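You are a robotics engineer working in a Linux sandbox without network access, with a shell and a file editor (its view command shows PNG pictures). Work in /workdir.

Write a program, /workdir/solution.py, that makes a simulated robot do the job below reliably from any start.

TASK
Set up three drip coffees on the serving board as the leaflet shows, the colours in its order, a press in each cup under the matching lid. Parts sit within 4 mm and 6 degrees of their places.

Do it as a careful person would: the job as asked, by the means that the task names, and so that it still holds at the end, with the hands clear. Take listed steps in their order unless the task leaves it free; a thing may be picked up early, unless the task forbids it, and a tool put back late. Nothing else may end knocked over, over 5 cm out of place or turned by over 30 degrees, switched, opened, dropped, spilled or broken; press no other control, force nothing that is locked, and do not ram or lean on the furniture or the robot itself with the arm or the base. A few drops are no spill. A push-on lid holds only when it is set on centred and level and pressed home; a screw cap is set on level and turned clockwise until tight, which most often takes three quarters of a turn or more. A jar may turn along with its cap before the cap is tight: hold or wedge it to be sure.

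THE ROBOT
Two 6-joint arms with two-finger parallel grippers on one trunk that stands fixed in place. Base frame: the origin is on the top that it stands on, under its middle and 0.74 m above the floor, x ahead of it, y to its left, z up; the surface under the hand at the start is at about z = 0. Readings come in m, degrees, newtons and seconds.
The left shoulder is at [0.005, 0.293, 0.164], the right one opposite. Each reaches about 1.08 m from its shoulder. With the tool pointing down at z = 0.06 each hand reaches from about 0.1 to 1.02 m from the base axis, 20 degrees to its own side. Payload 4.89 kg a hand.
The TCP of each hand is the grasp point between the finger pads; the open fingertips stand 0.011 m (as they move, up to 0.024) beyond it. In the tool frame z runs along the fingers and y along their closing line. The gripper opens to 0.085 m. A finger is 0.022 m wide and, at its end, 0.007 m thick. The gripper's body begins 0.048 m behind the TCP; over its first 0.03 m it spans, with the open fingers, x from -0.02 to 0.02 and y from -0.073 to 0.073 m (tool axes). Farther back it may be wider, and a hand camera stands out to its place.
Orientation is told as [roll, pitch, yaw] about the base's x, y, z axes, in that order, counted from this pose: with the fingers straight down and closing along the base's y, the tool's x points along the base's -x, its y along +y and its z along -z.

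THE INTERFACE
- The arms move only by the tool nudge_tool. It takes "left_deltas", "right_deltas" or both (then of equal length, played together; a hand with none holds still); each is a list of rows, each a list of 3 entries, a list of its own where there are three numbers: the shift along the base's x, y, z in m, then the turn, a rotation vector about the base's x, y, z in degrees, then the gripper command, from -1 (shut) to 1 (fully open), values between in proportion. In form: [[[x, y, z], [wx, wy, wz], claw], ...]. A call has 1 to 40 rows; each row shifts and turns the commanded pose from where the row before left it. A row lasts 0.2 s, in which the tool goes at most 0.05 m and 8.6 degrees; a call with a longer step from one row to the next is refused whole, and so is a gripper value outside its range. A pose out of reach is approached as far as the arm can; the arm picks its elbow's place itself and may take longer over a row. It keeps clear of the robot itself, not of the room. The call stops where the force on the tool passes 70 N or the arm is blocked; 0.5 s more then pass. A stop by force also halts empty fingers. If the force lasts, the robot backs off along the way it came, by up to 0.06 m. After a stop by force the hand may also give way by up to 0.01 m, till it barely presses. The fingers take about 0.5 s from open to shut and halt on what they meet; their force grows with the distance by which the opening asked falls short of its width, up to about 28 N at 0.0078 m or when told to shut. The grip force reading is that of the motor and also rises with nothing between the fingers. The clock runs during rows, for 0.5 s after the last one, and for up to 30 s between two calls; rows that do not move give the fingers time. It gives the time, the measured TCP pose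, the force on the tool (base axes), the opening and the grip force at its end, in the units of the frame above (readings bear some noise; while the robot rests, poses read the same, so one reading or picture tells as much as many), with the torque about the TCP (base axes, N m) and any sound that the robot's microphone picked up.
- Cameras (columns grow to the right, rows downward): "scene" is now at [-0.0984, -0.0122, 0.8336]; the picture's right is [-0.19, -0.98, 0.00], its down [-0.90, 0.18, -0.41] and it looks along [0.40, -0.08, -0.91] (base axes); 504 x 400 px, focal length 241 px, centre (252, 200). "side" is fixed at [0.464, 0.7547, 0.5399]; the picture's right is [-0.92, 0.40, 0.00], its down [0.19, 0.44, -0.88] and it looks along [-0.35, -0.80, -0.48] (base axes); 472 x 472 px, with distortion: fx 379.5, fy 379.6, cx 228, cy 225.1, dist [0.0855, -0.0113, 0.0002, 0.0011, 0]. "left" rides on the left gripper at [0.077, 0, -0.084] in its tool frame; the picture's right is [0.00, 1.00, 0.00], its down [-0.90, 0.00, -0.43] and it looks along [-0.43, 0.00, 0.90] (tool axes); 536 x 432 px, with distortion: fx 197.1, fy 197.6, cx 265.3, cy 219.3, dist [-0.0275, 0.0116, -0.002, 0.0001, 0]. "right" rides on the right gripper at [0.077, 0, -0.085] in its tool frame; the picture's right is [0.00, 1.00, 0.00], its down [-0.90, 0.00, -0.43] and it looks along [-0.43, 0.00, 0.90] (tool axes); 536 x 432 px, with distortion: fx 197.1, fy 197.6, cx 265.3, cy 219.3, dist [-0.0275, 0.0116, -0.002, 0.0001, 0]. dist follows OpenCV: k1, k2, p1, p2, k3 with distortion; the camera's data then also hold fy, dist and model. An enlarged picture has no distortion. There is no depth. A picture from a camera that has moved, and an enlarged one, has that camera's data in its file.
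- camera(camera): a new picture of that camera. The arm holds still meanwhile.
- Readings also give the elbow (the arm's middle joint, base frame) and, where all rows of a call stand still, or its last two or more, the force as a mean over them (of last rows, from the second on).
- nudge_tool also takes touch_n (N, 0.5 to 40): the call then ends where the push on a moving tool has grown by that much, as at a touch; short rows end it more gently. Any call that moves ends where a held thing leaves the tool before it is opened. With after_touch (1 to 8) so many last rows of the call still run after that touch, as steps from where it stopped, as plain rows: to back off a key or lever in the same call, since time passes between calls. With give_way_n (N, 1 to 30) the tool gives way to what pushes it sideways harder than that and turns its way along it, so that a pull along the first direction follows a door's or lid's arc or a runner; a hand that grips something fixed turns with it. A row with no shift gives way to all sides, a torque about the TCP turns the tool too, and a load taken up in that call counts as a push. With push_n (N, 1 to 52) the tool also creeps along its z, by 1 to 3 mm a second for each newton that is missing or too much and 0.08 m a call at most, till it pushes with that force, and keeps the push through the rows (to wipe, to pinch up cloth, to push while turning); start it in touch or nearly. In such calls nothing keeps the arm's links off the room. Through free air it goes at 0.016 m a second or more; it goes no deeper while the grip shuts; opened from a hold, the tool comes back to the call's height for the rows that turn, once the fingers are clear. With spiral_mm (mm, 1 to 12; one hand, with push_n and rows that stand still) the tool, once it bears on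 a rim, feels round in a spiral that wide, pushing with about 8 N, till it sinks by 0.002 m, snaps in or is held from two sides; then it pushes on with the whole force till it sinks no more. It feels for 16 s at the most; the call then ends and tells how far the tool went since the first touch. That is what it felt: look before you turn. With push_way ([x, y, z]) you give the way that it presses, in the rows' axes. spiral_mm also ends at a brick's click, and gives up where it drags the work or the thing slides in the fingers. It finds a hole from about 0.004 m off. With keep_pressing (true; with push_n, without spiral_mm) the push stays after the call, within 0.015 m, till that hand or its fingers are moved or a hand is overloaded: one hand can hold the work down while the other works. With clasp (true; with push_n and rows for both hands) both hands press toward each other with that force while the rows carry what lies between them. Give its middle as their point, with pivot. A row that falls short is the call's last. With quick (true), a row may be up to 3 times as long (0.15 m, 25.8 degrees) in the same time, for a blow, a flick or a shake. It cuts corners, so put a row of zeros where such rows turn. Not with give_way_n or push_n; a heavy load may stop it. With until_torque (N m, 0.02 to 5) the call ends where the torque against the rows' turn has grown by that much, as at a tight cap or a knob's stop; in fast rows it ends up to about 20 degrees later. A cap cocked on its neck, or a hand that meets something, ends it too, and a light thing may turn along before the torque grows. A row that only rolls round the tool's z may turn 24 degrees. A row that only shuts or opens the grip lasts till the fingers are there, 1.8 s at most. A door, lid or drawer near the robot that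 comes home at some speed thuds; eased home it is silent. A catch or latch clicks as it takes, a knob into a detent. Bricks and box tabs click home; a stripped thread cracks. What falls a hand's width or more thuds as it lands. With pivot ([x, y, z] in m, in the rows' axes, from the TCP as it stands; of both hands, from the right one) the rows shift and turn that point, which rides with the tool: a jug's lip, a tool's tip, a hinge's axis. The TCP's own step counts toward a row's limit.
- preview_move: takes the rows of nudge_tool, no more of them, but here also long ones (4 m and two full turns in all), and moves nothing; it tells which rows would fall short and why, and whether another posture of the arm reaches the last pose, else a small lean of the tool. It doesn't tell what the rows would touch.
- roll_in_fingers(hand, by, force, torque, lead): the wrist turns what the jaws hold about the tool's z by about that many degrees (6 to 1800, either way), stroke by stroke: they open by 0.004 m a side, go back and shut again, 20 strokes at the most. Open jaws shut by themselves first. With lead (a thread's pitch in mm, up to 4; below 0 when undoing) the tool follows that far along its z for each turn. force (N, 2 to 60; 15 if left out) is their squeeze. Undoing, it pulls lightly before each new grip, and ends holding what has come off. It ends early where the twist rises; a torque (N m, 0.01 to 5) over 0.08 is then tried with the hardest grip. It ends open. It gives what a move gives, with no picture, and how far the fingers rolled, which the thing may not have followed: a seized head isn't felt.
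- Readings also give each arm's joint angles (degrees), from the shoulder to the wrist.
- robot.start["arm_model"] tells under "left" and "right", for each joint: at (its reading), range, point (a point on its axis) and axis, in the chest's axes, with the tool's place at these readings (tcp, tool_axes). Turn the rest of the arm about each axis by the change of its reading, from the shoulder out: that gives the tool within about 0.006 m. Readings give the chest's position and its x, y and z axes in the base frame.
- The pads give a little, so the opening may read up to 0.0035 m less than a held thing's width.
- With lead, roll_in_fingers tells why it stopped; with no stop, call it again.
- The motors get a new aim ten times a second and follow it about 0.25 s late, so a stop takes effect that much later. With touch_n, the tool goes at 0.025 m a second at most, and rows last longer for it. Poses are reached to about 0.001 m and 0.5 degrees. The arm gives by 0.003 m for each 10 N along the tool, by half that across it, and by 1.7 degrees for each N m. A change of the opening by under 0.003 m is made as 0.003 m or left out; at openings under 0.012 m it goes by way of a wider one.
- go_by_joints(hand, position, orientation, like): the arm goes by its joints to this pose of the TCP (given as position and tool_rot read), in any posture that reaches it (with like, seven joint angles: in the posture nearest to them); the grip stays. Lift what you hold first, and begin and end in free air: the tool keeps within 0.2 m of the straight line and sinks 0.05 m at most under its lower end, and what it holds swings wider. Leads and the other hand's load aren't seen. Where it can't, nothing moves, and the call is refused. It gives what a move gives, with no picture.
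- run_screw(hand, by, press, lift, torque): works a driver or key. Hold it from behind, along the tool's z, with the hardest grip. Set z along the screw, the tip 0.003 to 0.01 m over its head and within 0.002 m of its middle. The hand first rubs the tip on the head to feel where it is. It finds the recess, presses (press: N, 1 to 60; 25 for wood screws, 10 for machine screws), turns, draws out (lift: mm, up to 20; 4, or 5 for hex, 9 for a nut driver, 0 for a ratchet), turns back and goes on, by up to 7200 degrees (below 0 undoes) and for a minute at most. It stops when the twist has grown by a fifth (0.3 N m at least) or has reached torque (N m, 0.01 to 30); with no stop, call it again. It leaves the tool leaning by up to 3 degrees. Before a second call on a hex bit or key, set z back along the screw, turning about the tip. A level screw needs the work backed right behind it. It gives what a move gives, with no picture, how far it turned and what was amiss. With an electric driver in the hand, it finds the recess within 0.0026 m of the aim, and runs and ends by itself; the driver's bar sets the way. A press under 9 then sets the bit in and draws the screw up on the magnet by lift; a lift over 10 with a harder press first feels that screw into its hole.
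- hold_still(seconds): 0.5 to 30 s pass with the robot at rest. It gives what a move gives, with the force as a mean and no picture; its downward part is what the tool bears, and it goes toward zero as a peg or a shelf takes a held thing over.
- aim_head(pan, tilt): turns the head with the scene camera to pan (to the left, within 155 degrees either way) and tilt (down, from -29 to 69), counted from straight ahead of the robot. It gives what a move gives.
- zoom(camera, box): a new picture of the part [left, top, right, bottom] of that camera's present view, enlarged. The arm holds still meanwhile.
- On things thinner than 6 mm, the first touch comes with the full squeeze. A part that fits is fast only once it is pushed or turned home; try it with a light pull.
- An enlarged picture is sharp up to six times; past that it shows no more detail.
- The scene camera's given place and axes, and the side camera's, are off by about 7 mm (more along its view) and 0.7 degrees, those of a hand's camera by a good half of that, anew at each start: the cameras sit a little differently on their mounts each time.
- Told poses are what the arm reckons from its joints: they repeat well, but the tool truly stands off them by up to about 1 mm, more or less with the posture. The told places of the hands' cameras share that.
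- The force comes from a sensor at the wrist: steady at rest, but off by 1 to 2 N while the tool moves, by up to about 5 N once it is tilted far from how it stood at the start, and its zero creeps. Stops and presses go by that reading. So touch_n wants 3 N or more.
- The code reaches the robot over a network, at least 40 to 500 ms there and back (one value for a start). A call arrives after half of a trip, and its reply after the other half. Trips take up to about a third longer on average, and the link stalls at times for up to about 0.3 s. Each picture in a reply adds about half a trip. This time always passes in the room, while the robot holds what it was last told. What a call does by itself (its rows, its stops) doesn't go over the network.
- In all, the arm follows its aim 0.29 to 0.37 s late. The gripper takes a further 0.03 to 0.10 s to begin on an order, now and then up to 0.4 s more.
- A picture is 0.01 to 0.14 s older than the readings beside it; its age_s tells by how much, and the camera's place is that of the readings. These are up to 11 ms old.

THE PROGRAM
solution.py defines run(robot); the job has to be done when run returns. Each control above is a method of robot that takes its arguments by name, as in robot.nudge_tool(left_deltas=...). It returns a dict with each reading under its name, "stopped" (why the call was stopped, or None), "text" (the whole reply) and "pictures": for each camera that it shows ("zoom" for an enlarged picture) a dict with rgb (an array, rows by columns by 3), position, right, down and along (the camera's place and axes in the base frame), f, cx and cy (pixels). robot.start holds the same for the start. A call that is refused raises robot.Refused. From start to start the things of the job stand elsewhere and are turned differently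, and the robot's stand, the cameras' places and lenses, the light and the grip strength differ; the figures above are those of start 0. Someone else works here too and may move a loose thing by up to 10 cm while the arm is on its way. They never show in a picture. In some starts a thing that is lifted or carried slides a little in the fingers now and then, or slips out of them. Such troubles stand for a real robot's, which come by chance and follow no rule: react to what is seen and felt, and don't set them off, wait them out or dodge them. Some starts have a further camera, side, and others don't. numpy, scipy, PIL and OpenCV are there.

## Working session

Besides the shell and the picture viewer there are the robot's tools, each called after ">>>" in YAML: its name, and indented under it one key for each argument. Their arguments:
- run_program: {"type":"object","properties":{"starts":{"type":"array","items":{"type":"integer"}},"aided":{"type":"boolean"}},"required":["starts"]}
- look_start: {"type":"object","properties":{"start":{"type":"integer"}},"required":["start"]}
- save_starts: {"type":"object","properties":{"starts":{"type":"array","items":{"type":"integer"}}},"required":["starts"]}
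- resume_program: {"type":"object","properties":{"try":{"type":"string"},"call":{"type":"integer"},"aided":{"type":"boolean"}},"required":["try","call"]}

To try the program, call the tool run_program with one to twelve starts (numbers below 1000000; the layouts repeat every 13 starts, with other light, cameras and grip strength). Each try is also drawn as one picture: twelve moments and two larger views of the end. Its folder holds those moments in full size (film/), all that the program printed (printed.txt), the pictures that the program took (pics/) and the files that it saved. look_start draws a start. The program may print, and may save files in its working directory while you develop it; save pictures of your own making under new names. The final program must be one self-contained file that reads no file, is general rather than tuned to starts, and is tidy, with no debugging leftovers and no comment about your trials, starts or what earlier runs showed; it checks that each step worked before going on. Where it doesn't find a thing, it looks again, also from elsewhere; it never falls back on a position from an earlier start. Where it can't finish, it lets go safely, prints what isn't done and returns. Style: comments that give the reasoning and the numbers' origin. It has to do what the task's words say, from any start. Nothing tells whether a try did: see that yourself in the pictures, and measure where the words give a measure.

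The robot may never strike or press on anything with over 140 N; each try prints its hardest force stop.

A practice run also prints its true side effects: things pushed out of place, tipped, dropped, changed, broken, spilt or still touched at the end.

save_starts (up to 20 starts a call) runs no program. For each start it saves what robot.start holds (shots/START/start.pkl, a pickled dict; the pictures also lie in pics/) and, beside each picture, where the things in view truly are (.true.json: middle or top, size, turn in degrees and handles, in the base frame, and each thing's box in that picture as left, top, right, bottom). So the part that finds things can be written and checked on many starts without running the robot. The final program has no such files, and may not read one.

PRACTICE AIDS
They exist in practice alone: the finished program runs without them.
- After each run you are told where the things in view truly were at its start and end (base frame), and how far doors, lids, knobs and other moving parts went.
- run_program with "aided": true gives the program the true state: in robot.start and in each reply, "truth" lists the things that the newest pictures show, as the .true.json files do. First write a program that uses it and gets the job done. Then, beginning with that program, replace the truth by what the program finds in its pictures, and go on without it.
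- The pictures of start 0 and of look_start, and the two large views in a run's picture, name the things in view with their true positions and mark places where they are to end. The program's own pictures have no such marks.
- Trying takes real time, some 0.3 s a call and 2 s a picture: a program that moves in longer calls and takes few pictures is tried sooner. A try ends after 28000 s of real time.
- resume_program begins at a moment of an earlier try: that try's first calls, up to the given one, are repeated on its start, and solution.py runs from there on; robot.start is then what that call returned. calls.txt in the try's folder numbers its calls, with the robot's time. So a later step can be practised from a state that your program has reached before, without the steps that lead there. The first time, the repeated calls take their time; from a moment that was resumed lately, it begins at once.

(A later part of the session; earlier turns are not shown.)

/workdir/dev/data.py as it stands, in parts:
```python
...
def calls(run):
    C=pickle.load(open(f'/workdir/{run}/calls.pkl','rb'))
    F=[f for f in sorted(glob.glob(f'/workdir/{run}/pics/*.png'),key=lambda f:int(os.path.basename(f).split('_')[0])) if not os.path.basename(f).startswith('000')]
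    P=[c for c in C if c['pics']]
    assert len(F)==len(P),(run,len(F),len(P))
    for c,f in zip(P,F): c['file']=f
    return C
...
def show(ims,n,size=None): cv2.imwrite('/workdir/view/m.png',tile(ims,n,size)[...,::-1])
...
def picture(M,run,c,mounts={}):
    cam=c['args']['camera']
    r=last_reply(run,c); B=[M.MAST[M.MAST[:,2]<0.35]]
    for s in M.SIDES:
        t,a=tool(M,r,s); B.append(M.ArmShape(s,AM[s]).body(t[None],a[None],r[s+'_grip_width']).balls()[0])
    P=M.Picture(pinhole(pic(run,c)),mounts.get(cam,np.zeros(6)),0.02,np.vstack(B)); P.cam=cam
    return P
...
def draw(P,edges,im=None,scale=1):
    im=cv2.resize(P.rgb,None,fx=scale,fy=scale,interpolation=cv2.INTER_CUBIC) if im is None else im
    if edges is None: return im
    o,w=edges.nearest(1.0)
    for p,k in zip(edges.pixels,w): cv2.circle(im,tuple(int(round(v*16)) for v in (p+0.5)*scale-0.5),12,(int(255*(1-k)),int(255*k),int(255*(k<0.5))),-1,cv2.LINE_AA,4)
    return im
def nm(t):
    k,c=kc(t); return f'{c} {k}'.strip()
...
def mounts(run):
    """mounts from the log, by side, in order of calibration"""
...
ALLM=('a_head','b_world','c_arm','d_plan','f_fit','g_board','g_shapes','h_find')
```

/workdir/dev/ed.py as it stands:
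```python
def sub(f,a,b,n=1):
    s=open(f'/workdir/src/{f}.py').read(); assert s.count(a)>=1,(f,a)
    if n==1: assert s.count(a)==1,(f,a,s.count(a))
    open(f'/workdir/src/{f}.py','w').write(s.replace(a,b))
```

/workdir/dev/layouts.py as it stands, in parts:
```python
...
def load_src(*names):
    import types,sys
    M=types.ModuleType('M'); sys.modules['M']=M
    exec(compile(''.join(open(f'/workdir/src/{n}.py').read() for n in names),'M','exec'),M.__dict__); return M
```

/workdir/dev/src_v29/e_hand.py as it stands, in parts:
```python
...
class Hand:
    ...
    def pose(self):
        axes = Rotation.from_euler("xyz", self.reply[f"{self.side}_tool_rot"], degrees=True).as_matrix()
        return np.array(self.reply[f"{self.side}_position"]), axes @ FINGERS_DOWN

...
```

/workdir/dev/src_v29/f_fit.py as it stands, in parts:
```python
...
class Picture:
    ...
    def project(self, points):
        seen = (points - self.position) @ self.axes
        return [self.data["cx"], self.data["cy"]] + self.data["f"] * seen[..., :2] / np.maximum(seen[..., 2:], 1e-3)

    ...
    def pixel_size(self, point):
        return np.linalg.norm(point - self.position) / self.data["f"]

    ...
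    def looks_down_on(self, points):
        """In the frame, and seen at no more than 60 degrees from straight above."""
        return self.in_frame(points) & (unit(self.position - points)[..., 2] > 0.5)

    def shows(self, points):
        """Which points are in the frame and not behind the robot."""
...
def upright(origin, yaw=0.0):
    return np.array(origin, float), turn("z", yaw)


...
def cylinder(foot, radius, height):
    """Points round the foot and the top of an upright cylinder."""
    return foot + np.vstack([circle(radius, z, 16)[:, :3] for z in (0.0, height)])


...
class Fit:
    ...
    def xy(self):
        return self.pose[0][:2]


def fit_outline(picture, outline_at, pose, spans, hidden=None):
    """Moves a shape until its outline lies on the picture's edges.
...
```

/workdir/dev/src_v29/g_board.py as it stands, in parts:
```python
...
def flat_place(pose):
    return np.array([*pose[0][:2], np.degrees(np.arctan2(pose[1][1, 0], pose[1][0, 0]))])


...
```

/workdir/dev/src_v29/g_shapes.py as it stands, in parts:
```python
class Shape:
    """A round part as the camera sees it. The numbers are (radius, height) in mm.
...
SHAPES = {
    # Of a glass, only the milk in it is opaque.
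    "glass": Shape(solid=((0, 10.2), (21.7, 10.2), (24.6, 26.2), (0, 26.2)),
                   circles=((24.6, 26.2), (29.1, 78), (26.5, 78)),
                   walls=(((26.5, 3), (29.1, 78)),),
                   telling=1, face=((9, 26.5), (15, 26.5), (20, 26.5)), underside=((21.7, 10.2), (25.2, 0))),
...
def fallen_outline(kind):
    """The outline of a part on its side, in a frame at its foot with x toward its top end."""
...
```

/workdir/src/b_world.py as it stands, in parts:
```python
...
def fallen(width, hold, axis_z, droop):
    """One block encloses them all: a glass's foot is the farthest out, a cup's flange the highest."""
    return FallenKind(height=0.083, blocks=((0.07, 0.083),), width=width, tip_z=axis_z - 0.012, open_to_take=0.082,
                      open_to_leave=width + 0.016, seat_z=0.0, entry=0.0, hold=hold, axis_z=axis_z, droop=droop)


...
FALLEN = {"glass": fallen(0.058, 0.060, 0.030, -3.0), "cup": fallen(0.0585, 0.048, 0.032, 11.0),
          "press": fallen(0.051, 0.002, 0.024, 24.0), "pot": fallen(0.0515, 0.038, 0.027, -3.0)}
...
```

```bash
cd /workdir; cat dev/layouts.py | head -30; cat > dev/t_lid.py <<'E'
from data import *
M=load_src(*ALLM)
run='runs/033_start2608'; C=calls(run); mt=mounts(run)
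L=[t for c in C[600:] for t in c['reply'].get('truth',[]) if nm(t)=='gold lid']
print(L[-1])
at=np.array(L[-1]['centre']); out=[]
for c in C:
    if c['n']>520 and c['name']=='zoom':
        T=[t for t in c['reply'].get('truth',[]) if nm(t)=='gold lid']
        if not T or T[0]['tilt']<100: continue
        P=picture(M,run,c,mt)
        if P.shows(M.cylinder(at*[1,1,0],0.03,0.04)).mean()>0.9:
            out.append((P.pixel_size(at),c['n'],c['args']['camera'],c['tag'][:2]))
for o in out: print(o)
E
cd dev; python t_lid.py
```

```text
import json,glob,numpy as np,pickle
def things(s):
    seen={}
    for f in glob.glob(f'/workdir/shots/{s}/pics/*.true.json'):
        for t in json.load(open(f))['things']: seen[(t['name'],tuple(t['centre']))]=t
    return list(seen.values())
KN={'glass':'glass','cup':'cup','press':'press','lid':'lid','pot':'pot'}
def kc(t):
    w=t['name'].split(); return (KN.get(w[-1]), w[0] if w[0] in('red','gold','black') else '')
def world_of(M,T):
    w=M.World()
    for t in T:
        k,c=kc(t)
        if k: w.parts.append(M.Part(k,c,np.array(t['centre'][:2])))
        elif t['name']=='serving board': w.board=np.array(t['centre'][:2]+[t['yaw']])
        elif t['name']=='leaflet':
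            a=np.radians(t['yaw']+90); w.leaflet=np.array([t['centre'][0]-0.0965*np.cos(a),t['centre'][1]-0.0965*np.sin(a),t['yaw']+90])
    return w
def load_src(*names):
    import types,sys
    M=types.ModuleType('M'); sys.modules['M']=M
    exec(compile(''.join(open(f'/workdir/src/{n}.py').read() for n in names),'M','exec'),M.__dict__); return M
{'name': 'gold phin lid', 'centre': [0.48, -0.059, 0.018], 'size': [0.063, 0.063, 0.037], 'yaw': -58.0, 'tilt': 131, 'foot_top_z': [-0.02, 0.056]}
(np.float64(0.002256457084221182), 522, 'left', ('look_for_parts', 'survey'))
(np.float64(0.0019814007700073113), 524, 'left', ('look_for_parts', 'survey'))
(np.float64(0.0021392033605005345), 542, 'right', ('look_for_parts', 'survey'))
(np.float64(0.0018711473809680493), 544, 'right', ('look_for_parts', 'survey'))
(np.float64(0.0040573747449942415), 550, 'scene', ('look_for_board_and_leaflet', 'survey'))
(np.float64(0.001312413096880622), 555, 'scene', ('look_for_parts', 'survey'))
(np.float64(0.0008132083969242995), 587, 'right', ('still_there', 'take'))
(np.float64(0.0040699718891921925), 592, 'scene', ('look_for_board_and_leaflet', 'survey'))
(np.float64(0.001316487814664352), 597, 'scene', ('look_for_parts', 'survey'))
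(np.float64(0.0021809289117902904), 627, 'left', ('look_for_parts', 'survey'))
(np.float64(0.0019724262390347705), 629, 'left', ('look_for_parts', 'survey'))
(np.float64(0.0020980595784012126), 647, 'right', ('look_for_parts', 'survey'))
(np.float64(0.0018798703222237794), 648, 'right', ('look_for_parts', 'survey'))
(np.float64(0.004055595859791778), 653, 'scene', ('look_for_board_and_leaflet', 'survey'))
(np.float64(0.0013198271711066054), 658, 'scene', ('look_for_parts', 'survey'))
(np.float64(0.0008223858876947552), 688, 'left', ('still_there', 'take'))
(np.float64(0.004057398833492958), 693, 'scene', ('look_for_board_and_leaflet', 'survey'))
(np.float64(0.001312420888633464), 698, 'scene', ('look_for_parts', 'survey'))
(np.float64(0.0021977547152036868), 728, 'left', ('look_for_parts', 'survey'))
(np.float64(0.001981866349464828), 730, 'left', ('look_for_parts', 'survey'))
(np.float64(0.0020978705029564395), 748, 'right', ('look_for_parts', 'survey'))
(np.float64(0.001870996465998197), 749, 'right', ('look_for_parts', 'survey'))
```

```bash
cd /workdir/dev; cat > t_lid.py <<'E'
from data import *
import time
M=load_src(*ALLM)
run='runs/033_start2608'; C=calls(run); mt=mounts(run)
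M.FALLEN['lid']=M.fallen(0.063,0.0085,0.024,41.0)
M.SHAPES['lid']=M.Shape(solid=((0, 0), (26, 0), (26, 7), (31.5, 8), (31.5, 9.5), (20, 19), (7, 21), (7.2, 36), (0, 36)),
                 circles=((31.5, 9.3), (7.2, 35.5)),
                 walls=(((7.1, 22), (7.2, 35)),),
                 telling=1, face=((15, 21), (23, 17), (27, 14)),underside=((26,0),(23,0)))
ims=[]
for n in (587,688,555,597,524,544):
    c=[c for c in C if c['n']==n][0]; P=picture(M,run,c,mt)
    fits=[M.fit_outline(P,M.fallen_outline('lid'),M.upright((0.48,-0.059,0),y),(0.025,0.025,0,0,0,0.27)) for y in range(0,360,30)]
    print(n,[(round(f.support,2),round(M.flat_place(f.pose)[2])) for f in fits])
    f=max(fits,key=lambda f:f.support); print('  ',f.xy)
    up=M.fit_outline(P,M.SHAPES['lid'].outline,M.upright((0.48,-0.059,0)),(0.015,0.015,0,0,0,0)); print('   upright',up.support,up.xy)
    s=int(round(P.pixel_size(f.pose[0])/0.00025)); r=int(0.055/P.pixel_size(f.pose[0])); u=P.project(f.pose[0]+0.02*M.UP).astype(int)
    for e in (None,f.edges):
        im=draw(P,e,scale=s); ims.append(cv2.resize(im[max(u[1]-r,0)*s:(u[1]+r)*s,max(u[0]-r,0)*s:(u[0]+r)*s],(380,380)))
show(ims,4)
E
python t_lid.py
```

```text
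587 [(np.float64(0.42), -23), (np.float64(0.28), 17), (np.float64(0.33), 84), (np.float64(0.37), 99), (np.float64(0.38), 100), (np.float64(0.29), 139), (np.float64(0.22), -164), (np.float64(0.24), -168), (np.float64(0.25), -124), (np.float64(0.43), -59), (np.float64(0.56), -53), (np.float64(0.56), -52)]
   [ 0.47508993 -0.05415067]
   upright 0.3405338210141047 [ 0.48395947 -0.05993446]
688 [(np.float64(0.56), -35), (np.float64(0.34), 8), (np.float64(0.36), 41), (np.float64(0.31), 88), (np.float64(0.35), 131), (np.float64(0.36), 134), (np.float64(0.26), -166), (np.float64(0.31), -126), (np.float64(0.36), -89), (np.float64(0.51), -65), (np.float64(0.65), -51), (np.float64(0.65), -51)]
   [ 0.47534314 -0.05359953]
   upright 0.36221676533852554 [ 0.48388109 -0.05886363]
555 [(np.float64(0.54), -25), (np.float64(0.46), 12), (np.float64(0.53), 61), (np.float64(0.52), 64), (np.float64(0.29), 128), (np.float64(0.3), 173), (np.float64(0.43), -168), (np.float64(0.44), -165), (np.float64(0.31), -94), (np.float64(0.59), -64), (np.float64(0.5), -87), (np.float64(0.56), -57)]
   [ 0.46642661 -0.0473831 ]
   upright 0.43406765416258736 [ 0.4760358  -0.05246523]
597 [(np.float64(0.51), -22), (np.float64(0.5), 15), (np.float64(0.56), 51), (np.float64(0.43), 80), (np.float64(0.31), 114), (np.float64(0.24), 164), (np.float64(0.4), -172), (np.float64(0.4), -164), (np.float64(0.37), -142), (np.float64(0.59), -65), (np.float64(0.6), -64), (np.float64(0.6), -61)]
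   [ 0.46993607 -0.04600975]
   upright 0.34952629416190895 [ 0.47275952 -0.05468798]
524 [(np.float64(0.54), 26), (np.float64(0.58), 32), (np.float64(0.57), 36), (np.float64(0.28), 104), (np.float64(0.28), 117), (np.float64(0.28), 161), (np.float64(0.4), 173), (np.float64(0.33), -163), (np.float64(0.6), -88), (np.float64(0.61), -83), (np.float64(0.71), -59), (np.float64(0.71), -58)]
   [ 0.47755793 -0.05611625]
   upright 0.3861961906700513 [ 0.48609947 -0.06746863]
544 [(np.float64(0.48), -26), (np.float64(0.4), 52), (np.float64(0.35), 71), (np.float64(0.37), 59), (np.float64(0.16), 121), (np.float64(0.12), 154), (np.float64(0.36), -165), (np.float64(0.34), -147), (np.float64(0.29), -98), (np.float64(0.35), -79), (np.float64(0.66), -52), (np.float64(0.62), -54)]
   [ 0.47384151 -0.05078533]
   upright 0.3773694839402305 [ 0.47396856 -0.05881239]
```

View /workdir/view/m.png

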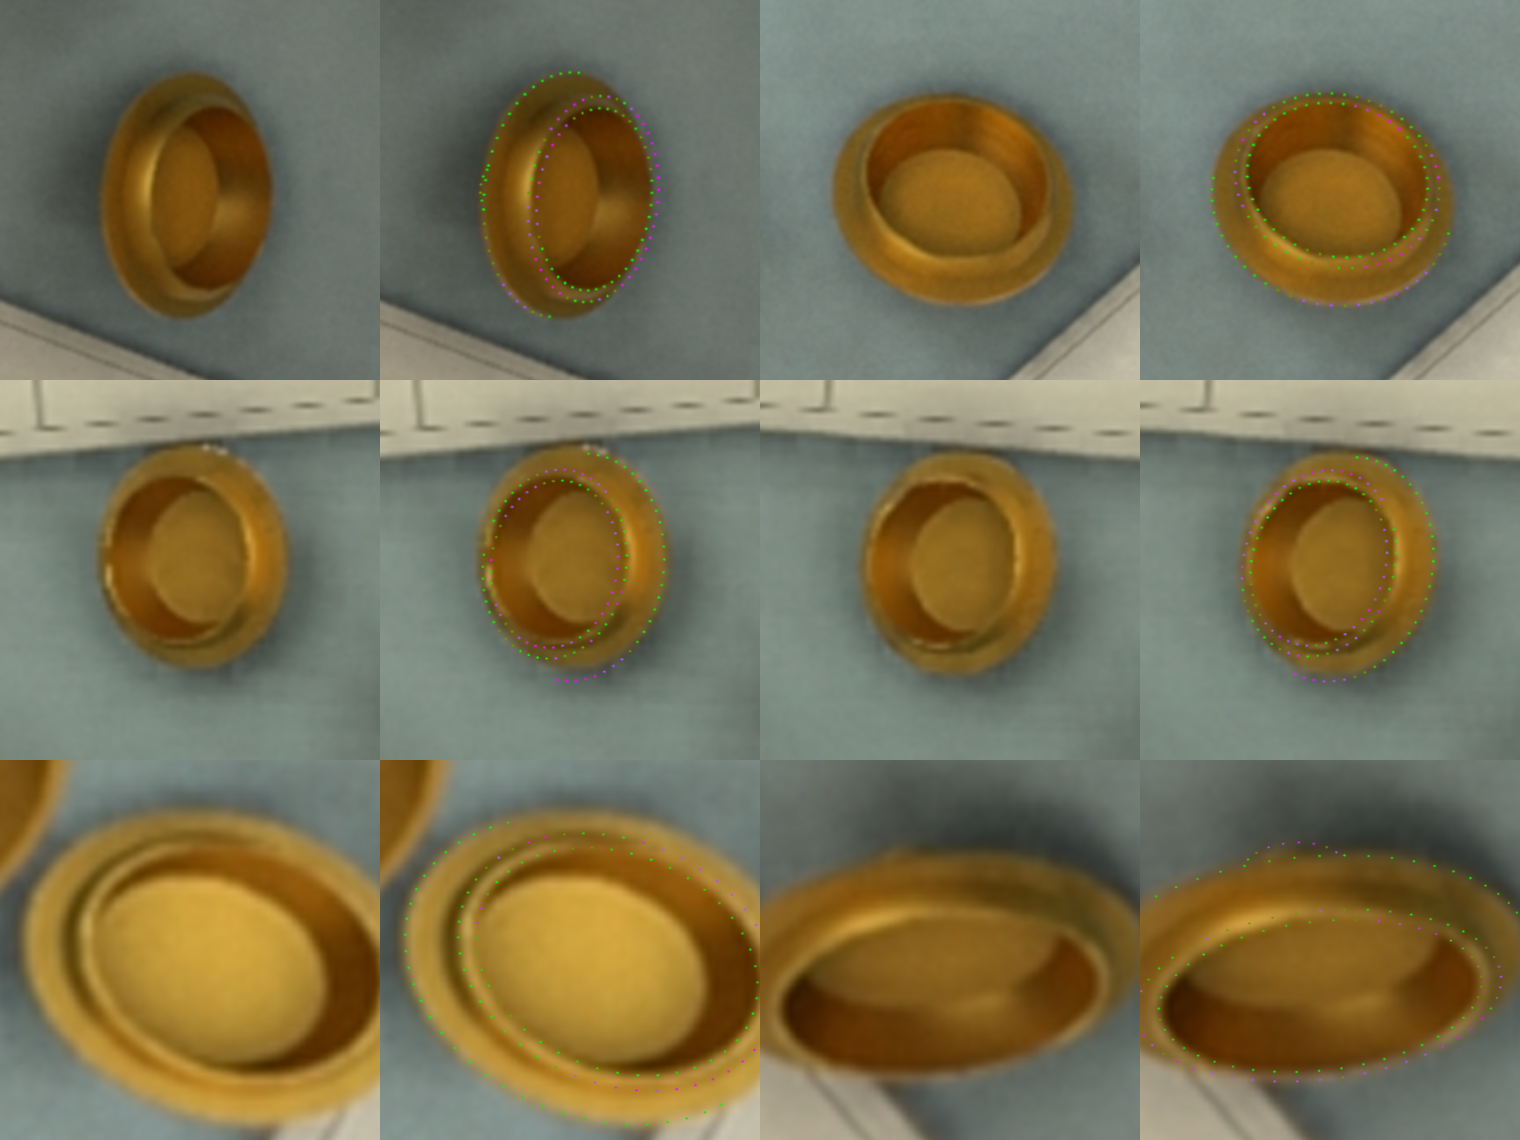

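```bash
cd /workdir/dev; cat > t_lid2.py <<'E'
from data import *
import time
M=load_src(*ALLM)
run='runs/033_start2608'; C=calls(run); mt=mounts(run)
M.FALLEN['lid']=M.fallen(0.063,0.0085,0.024,41.0)
Ps=[picture(M,run,[c for c in C if c['n']==n][0],mt) for n in (587,688,524,544,629,648)]
def model(p):
    ri,ro,rf,zf,zr=p
    M.SHAPES['lid']=M.Shape(solid=((ri, 0), (ro, 0), (26, 7), (31.5, 8), (31.5, 9.5), (20, 19), (7, 21), (7.2, 36), (0, 36),(0,zf),(rf,zf)),
                 circles=((31.5, 9.3), (7.2, 35.5)),
                 walls=(((7.1, 22), (7.2, 35)),),
                 telling=1, face=((15, 21), (23, 17), (27, 14)),underside=((ri,0),(rf,zf),(31.5,zr))[:K]+(((ro,0),) if RO else ()))
def score(p):
    model(p); F=[M.fit_outline(P,M.fallen_outline('lid'),M.upright((0.475,-0.054,0),-55),(0.005,0.005,0,0,0,0.1)) for P in Ps]
    return np.average([f.support for f in F],weights=[3,3,1,1,1,1]),F
for K,RO in ((3,1),(2,0),(3,0)):
  p=np.array([23,24.5,20,16,7.5])
  best=score(p)[0]
  for st in (1,1,0.5,0.3):
    for i in range(5):
        for d in (-st,st):
            while True:
                q=p.copy(); q[i]+=d; s=score(q)[0]
                if s>best+1e-4 and q[1]>q[0]+0.7: best,p=s,q
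                else: break
  s,F=score(p); print(K,RO,p,round(s,3),[(round(f.support,2),f.xy.round(4).tolist(),round(M.flat_place(f.pose)[2])) for f in F])
ims=[]
for P,f in zip(Ps,F):
    s=int(round(P.pixel_size(f.pose[0])/0.00025)); r=int(0.055/P.pixel_size(f.pose[0])); u=P.project(f.pose[0]+0.02*M.UP).astype(int)
    im=draw(P,f.edges,scale=s); ims.append(cv2.resize(im[max(u[1]-r,0)*s:(u[1]+r)*s,max(u[0]-r,0)*s:(u[0]+r)*s],(450,450)))
show(ims,3)
E
OMP_NUM_THREADS=1 python t_lid2.py
```

```text
3 1 [22.5 23.5 19.3 15.8  8. ] 0.795 [(np.float64(0.77), [0.4754, -0.0544], -49), (np.float64(0.78), [0.475, -0.0534], -49), (np.float64(0.86), [0.4781, -0.0554], -47), (np.float64(0.78), [0.4738, -0.0507], -50), (np.float64(0.87), [0.4775, -0.0556], -47), (np.float64(0.79), [0.4731, -0.0507], -50)]
2 0 [22.5 24.5 19.  16.   7.5] 0.794 [(np.float64(0.75), [0.4752, -0.0539], -50), (np.float64(0.76), [0.4747, -0.0531], -48), (np.float64(0.89), [0.4785, -0.0553], -48), (np.float64(0.83), [0.4744, -0.0502], -49), (np.float64(0.88), [0.4779, -0.0555], -47), (np.float64(0.82), [0.4735, -0.0502], -49)]
3 0 [22.7 25.2 18.7 15.   8. ] 0.83 [(np.float64(0.78), [0.4753, -0.0543], -49), (np.float64(0.83), [0.475, -0.0534], -49), (np.float64(0.91), [0.4783, -0.0553], -48), (np.float64(0.82), [0.4742, -0.0505], -49), (np.float64(0.89), [0.4777, -0.0555], -47), (np.float64(0.83), [0.4734, -0.0504], -49)]
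```

View /workdir/view/m.png

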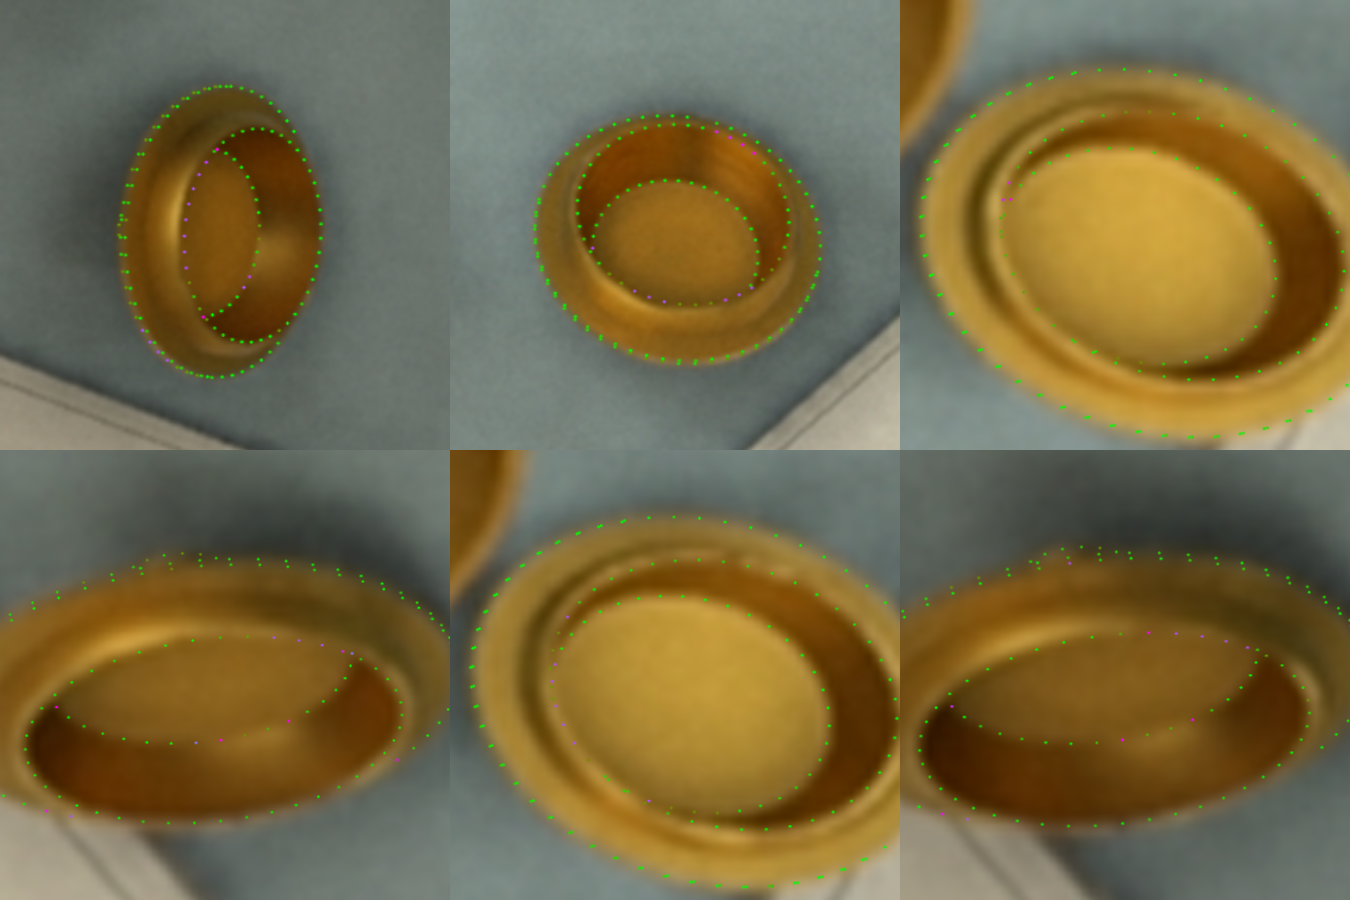

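```bash
cd /workdir/dev; python - <<'E'
from ed import sub
sub('g_shapes','''    "lid": Shape(solid=((0, 0), (26, 0), (26, 7), (31.5, 8), (31.5, 9.5), (20, 19), (7, 21), (7.2, 36), (0, 36)),
                 circles=((31.5, 9.3), (7.2, 35.5)),
                 walls=(((7.1, 22), (7.2, 35)),),
                 telling=1, face=((15, 21), (23, 17), (27, 14))),''','''    "lid": Shape(solid=((0, 15), (18.7, 15), (22.7, 0), (25.2, 0), (26, 7), (31.5, 8), (31.5, 9.5), (20, 19), (7, 21),
                        (7.2, 36), (0, 36)),
                 circles=((31.5, 9.3), (7.2, 35.5)),
                 walls=(((7.1, 22), (7.2, 35)),),
                 telling=1, face=((15, 21), (23, 17), (27, 14)), underside=((22.7, 0), (18.7, 15), (31.5, 8))),''')
sub('b_world','''# A press is held across its disc. A lid is not listed: it is so flat that it rocks back onto its rim.
FALLEN = {"glass": fallen(0.058, 0.060, 0.030, -3.0), "cup": fallen(0.0585, 0.048, 0.032, 11.0),
          "press": fallen(0.051, 0.002, 0.024, 24.0), "pot": fallen(0.0515, 0.038, 0.027, -3.0)}''','''# A press or a lid comes to rest on its rim and its knob, and is held across the rim.
FALLEN = {"glass": fallen(0.058, 0.060, 0.030, -3.0), "cup": fallen(0.0585, 0.048, 0.032, 11.0),
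          "press": fallen(0.051, 0.002, 0.024, 24.0), "lid": fallen(0.063, 0.0085, 0.024, 41.0),
          "pot": fallen(0.0515, 0.038, 0.027, -3.0)}''')
sub('j_job','for picture in pictures if kind in FALLEN)','for picture in pictures)')
E
ls ../runs | grep -E '^0(2[5-9]|3)' | while read r; do [ -f ../runs/$r/calls.pkl ] && echo -n "$r "; done; echo
cat > t_lid3.py <<'E'
from data import *
import time,sys
from multiprocessing import Pool
M=load_src(*ALLM)
def one(run):
    C=calls(run); mt=mounts(run); out=[]
    for c in C:
        if c['name']=='zoom' and c['tag'][0] in('look_for_parts','still_there'):
            T=[t for t in c['reply'].get('truth',[]) if nm(t).endswith('lid') and t['centre'][2]<0.03]
            if not T: continue
            P=picture(M,run,c,mt)
            for t in T:
                at=np.array(t['centre'])*[1,1,0]
                if P.shows(M.cylinder(at,0.03,0.04)).mean()<0.8 or not P.looks_down_on(at[None])[0]: continue
                up=M.fit_outline(P,M.SHAPES['lid'].outline,M.upright(at),(0.02,0.02,0,0,0,0))
                t0=time.time()
                F=[M.fit_outline(P,M.fallen_outline('lid'),M.upright(up.pose[0],y),(0.025,0.025,0,0,0,0.27)) for y in range(0,360,30)]
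                out.append((run,c['n'],c['args']['camera'],c['tag'][0],nm(t),t['tilt'],round(up.support,2),round(max(f.support for f in F),2),round(time.time()-t0,1)))
    return out
if __name__=='__main__':
    R=sum(Pool(2).map(one,sys.argv[1:],1),[])
    pickle.dump(R,open('lid3.pkl','wb'))
    for r in R:
        if r[5]>20 or r[6]-r[7]<0.12: print(r)
    for col in ('red','gold','black'):
      for cam in (True,False):
        U=np.array([r[6:] for r in R if r[5]<20 and r[4].startswith(col) and (r[2]=='scene')==cam]); print(col,cam,len(U),np.percentile(U,[0,5,50,95,100],axis=0).T.round(2).tolist())
E
export OMP_NUM_THREADS=1 OPENBLAS_NUM_THREADS=1; time python t_lid3.py runs/033_start2608 runs/033_start2601 runs/033_start2611 runs/032_start2605 runs/032_start2607 runs/032_start2615
```

```text
025_start10 025_start12 025_start5 026_start3 027_start3 028_start1304 028_start2600 028_start2601 028_start2602 032_start2605 032_start2607 032_start2615 033_start2601 033_start2608 033_start2611 
('runs/033_start2608', 429, 'scene', 'look_for_parts', 'gold lid', 131, np.float64(0.4), np.float64(0.73), 0.3)
('runs/033_start2608', 442, 'right', 'look_for_parts', 'gold lid', 131, np.float64(0.23), np.float64(0.7), 0.3)
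('runs/033_start2608', 455, 'left', 'look_for_parts', 'gold lid', 131, np.float64(0.52), np.float64(0.89), 0.2)
('runs/033_start2608', 459, 'left', 'look_for_parts', 'gold lid', 131, np.float64(0.4), np.float64(0.89), 0.2)
('runs/033_start2608', 461, 'left', 'look_for_parts', 'gold lid', 131, np.float64(0.41), np.float64(0.89), 0.2)
('runs/033_start2608', 479, 'right', 'look_for_parts', 'gold lid', 131, np.float64(0.27), np.float64(0.78), 0.2)
('runs/033_start2608', 481, 'right', 'look_for_parts', 'gold lid', 131, np.float64(0.28), np.float64(0.81), 0.2)
('runs/033_start2608', 492, 'scene', 'look_for_parts', 'gold lid', 131, np.float64(0.43), np.float64(0.75), 0.3)
('runs/033_start2608', 505, 'right', 'look_for_parts', 'gold lid', 131, np.float64(0.23), np.float64(0.69), 0.3)
('runs/033_start2608', 518, 'left', 'look_for_parts', 'gold lid', 131, np.float64(0.49), np.float64(0.93), 0.2)
('runs/033_start2608', 522, 'left', 'look_for_parts', 'gold lid', 131, np.float64(0.33), np.float64(0.88), 0.2)
('runs/033_start2608', 524, 'left', 'look_for_parts', 'gold lid', 131, np.float64(0.38), np.float64(0.91), 0.3)
('runs/033_start2608', 542, 'right', 'look_for_parts', 'gold lid', 131, np.float64(0.32), np.float64(0.79), 0.4)
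('runs/033_start2608', 544, 'right', 'look_for_parts', 'gold lid', 131, np.float64(0.38), np.float64(0.82), 0.3)
('runs/033_start2608', 555, 'scene', 'look_for_parts', 'gold lid', 131, np.float64(0.44), np.float64(0.72), 0.4)
('runs/033_start2608', 568, 'right', 'look_for_parts', 'gold lid', 131, np.float64(0.22), np.float64(0.7), 0.3)
('runs/033_start2608', 581, 'left', 'look_for_parts', 'gold lid', 131, np.float64(0.51), np.float64(0.93), 0.2)
('runs/033_start2608', 587, 'right', 'still_there', 'gold lid', 131, np.float64(0.33), np.float64(0.78), 0.3)
('runs/033_start2608', 597, 'scene', 'look_for_parts', 'gold lid', 131, np.float64(0.24), np.float64(0.75), 0.3)
('runs/033_start2608', 623, 'left', 'look_for_parts', 'gold lid', 131, np.float64(0.43), np.float64(0.92), 0.2)
('runs/033_start2608', 627, 'left', 'look_for_parts', 'gold lid', 131, np.float64(0.35), np.float64(0.9), 0.3)
('runs/033_start2608', 629, 'left', 'look_for_parts', 'gold lid', 131, np.float64(0.31), np.float64(0.9), 0.2)
('runs/033_start2608', 647, 'right', 'look_for_parts', 'gold lid', 131, np.float64(0.22), np.float64(0.82), 0.3)
('runs/033_start2608', 648, 'right', 'look_for_parts', 'gold lid', 131, np.float64(0.25), np.float64(0.83), 0.3)
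('runs/033_start2608', 658, 'scene', 'look_for_parts', 'gold lid', 131, np.float64(0.41), np.float64(0.73), 0.3)
('runs/033_start2608', 684, 'left', 'look_for_parts', 'gold lid', 131, np.float64(0.43), np.float64(0.92), 0.3)
('runs/033_start2608', 688, 'left', 'still_there', 'gold lid', 131, np.float64(0.36), np.float64(0.83), 0.8)
('runs/033_start2608', 698, 'scene', 'look_for_parts', 'gold lid', 131, np.float64(0.42), np.float64(0.72), 1.1)
('runs/033_start2608', 728, 'left', 'look_for_parts', 'gold lid', 131, np.float64(0.31), np.float64(0.89), 0.8)
('runs/033_start2608', 730, 'left', 'look_for_parts', 'gold lid', 131, np.float64(0.37), np.float64(0.9), 0.3)
('runs/033_start2608', 748, 'right', 'look_for_parts', 'gold lid', 131, np.float64(0.34), np.float64(0.81), 0.3)
('runs/033_start2608', 749, 'right', 'look_for_parts', 'gold lid', 131, np.float64(0.35), np.float64(0.81), 0.2)
red True 11 [[0.79, 0.8, 0.84, 0.88, 0.89], [0.44, 0.45, 0.49, 0.52, 0.53], [0.3, 0.3, 0.3, 0.8, 0.9]]
red False 18 [[0.62, 0.63, 0.82, 0.88, 0.88], [0.32, 0.34, 0.4, 0.47, 0.49], [0.3, 0.3, 0.3, 1.0, 1.0]]
gold True 12 [[0.82, 0.83, 0.88, 0.92, 0.92], [0.46, 0.46, 0.48, 0.5, 0.5], [0.2, 0.26, 0.3, 0.94, 1.0]]
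gold False 15 [[0.8, 0.82, 0.86, 0.91, 0.91], [0.35, 0.35, 0.4, 0.5, 0.51], [0.3, 0.3, 0.4, 0.96, 1.1]]
black True 13 [[0.7, 0.71, 0.82, 0.83, 0.84], [0.43, 0.44, 0.52, 0.55, 0.56], [0.2, 0.26, 0.3, 0.66, 0.9]]
black False 19 [[0.75, 0.78, 0.81, 0.88, 0.89], [0.36, 0.36, 0.44, 0.5, 0.5], [0.3, 0.3, 0.3, 0.46, 1.0]]
real	0m29.797s
user	0m42.383s
sys	0m0.550s
```

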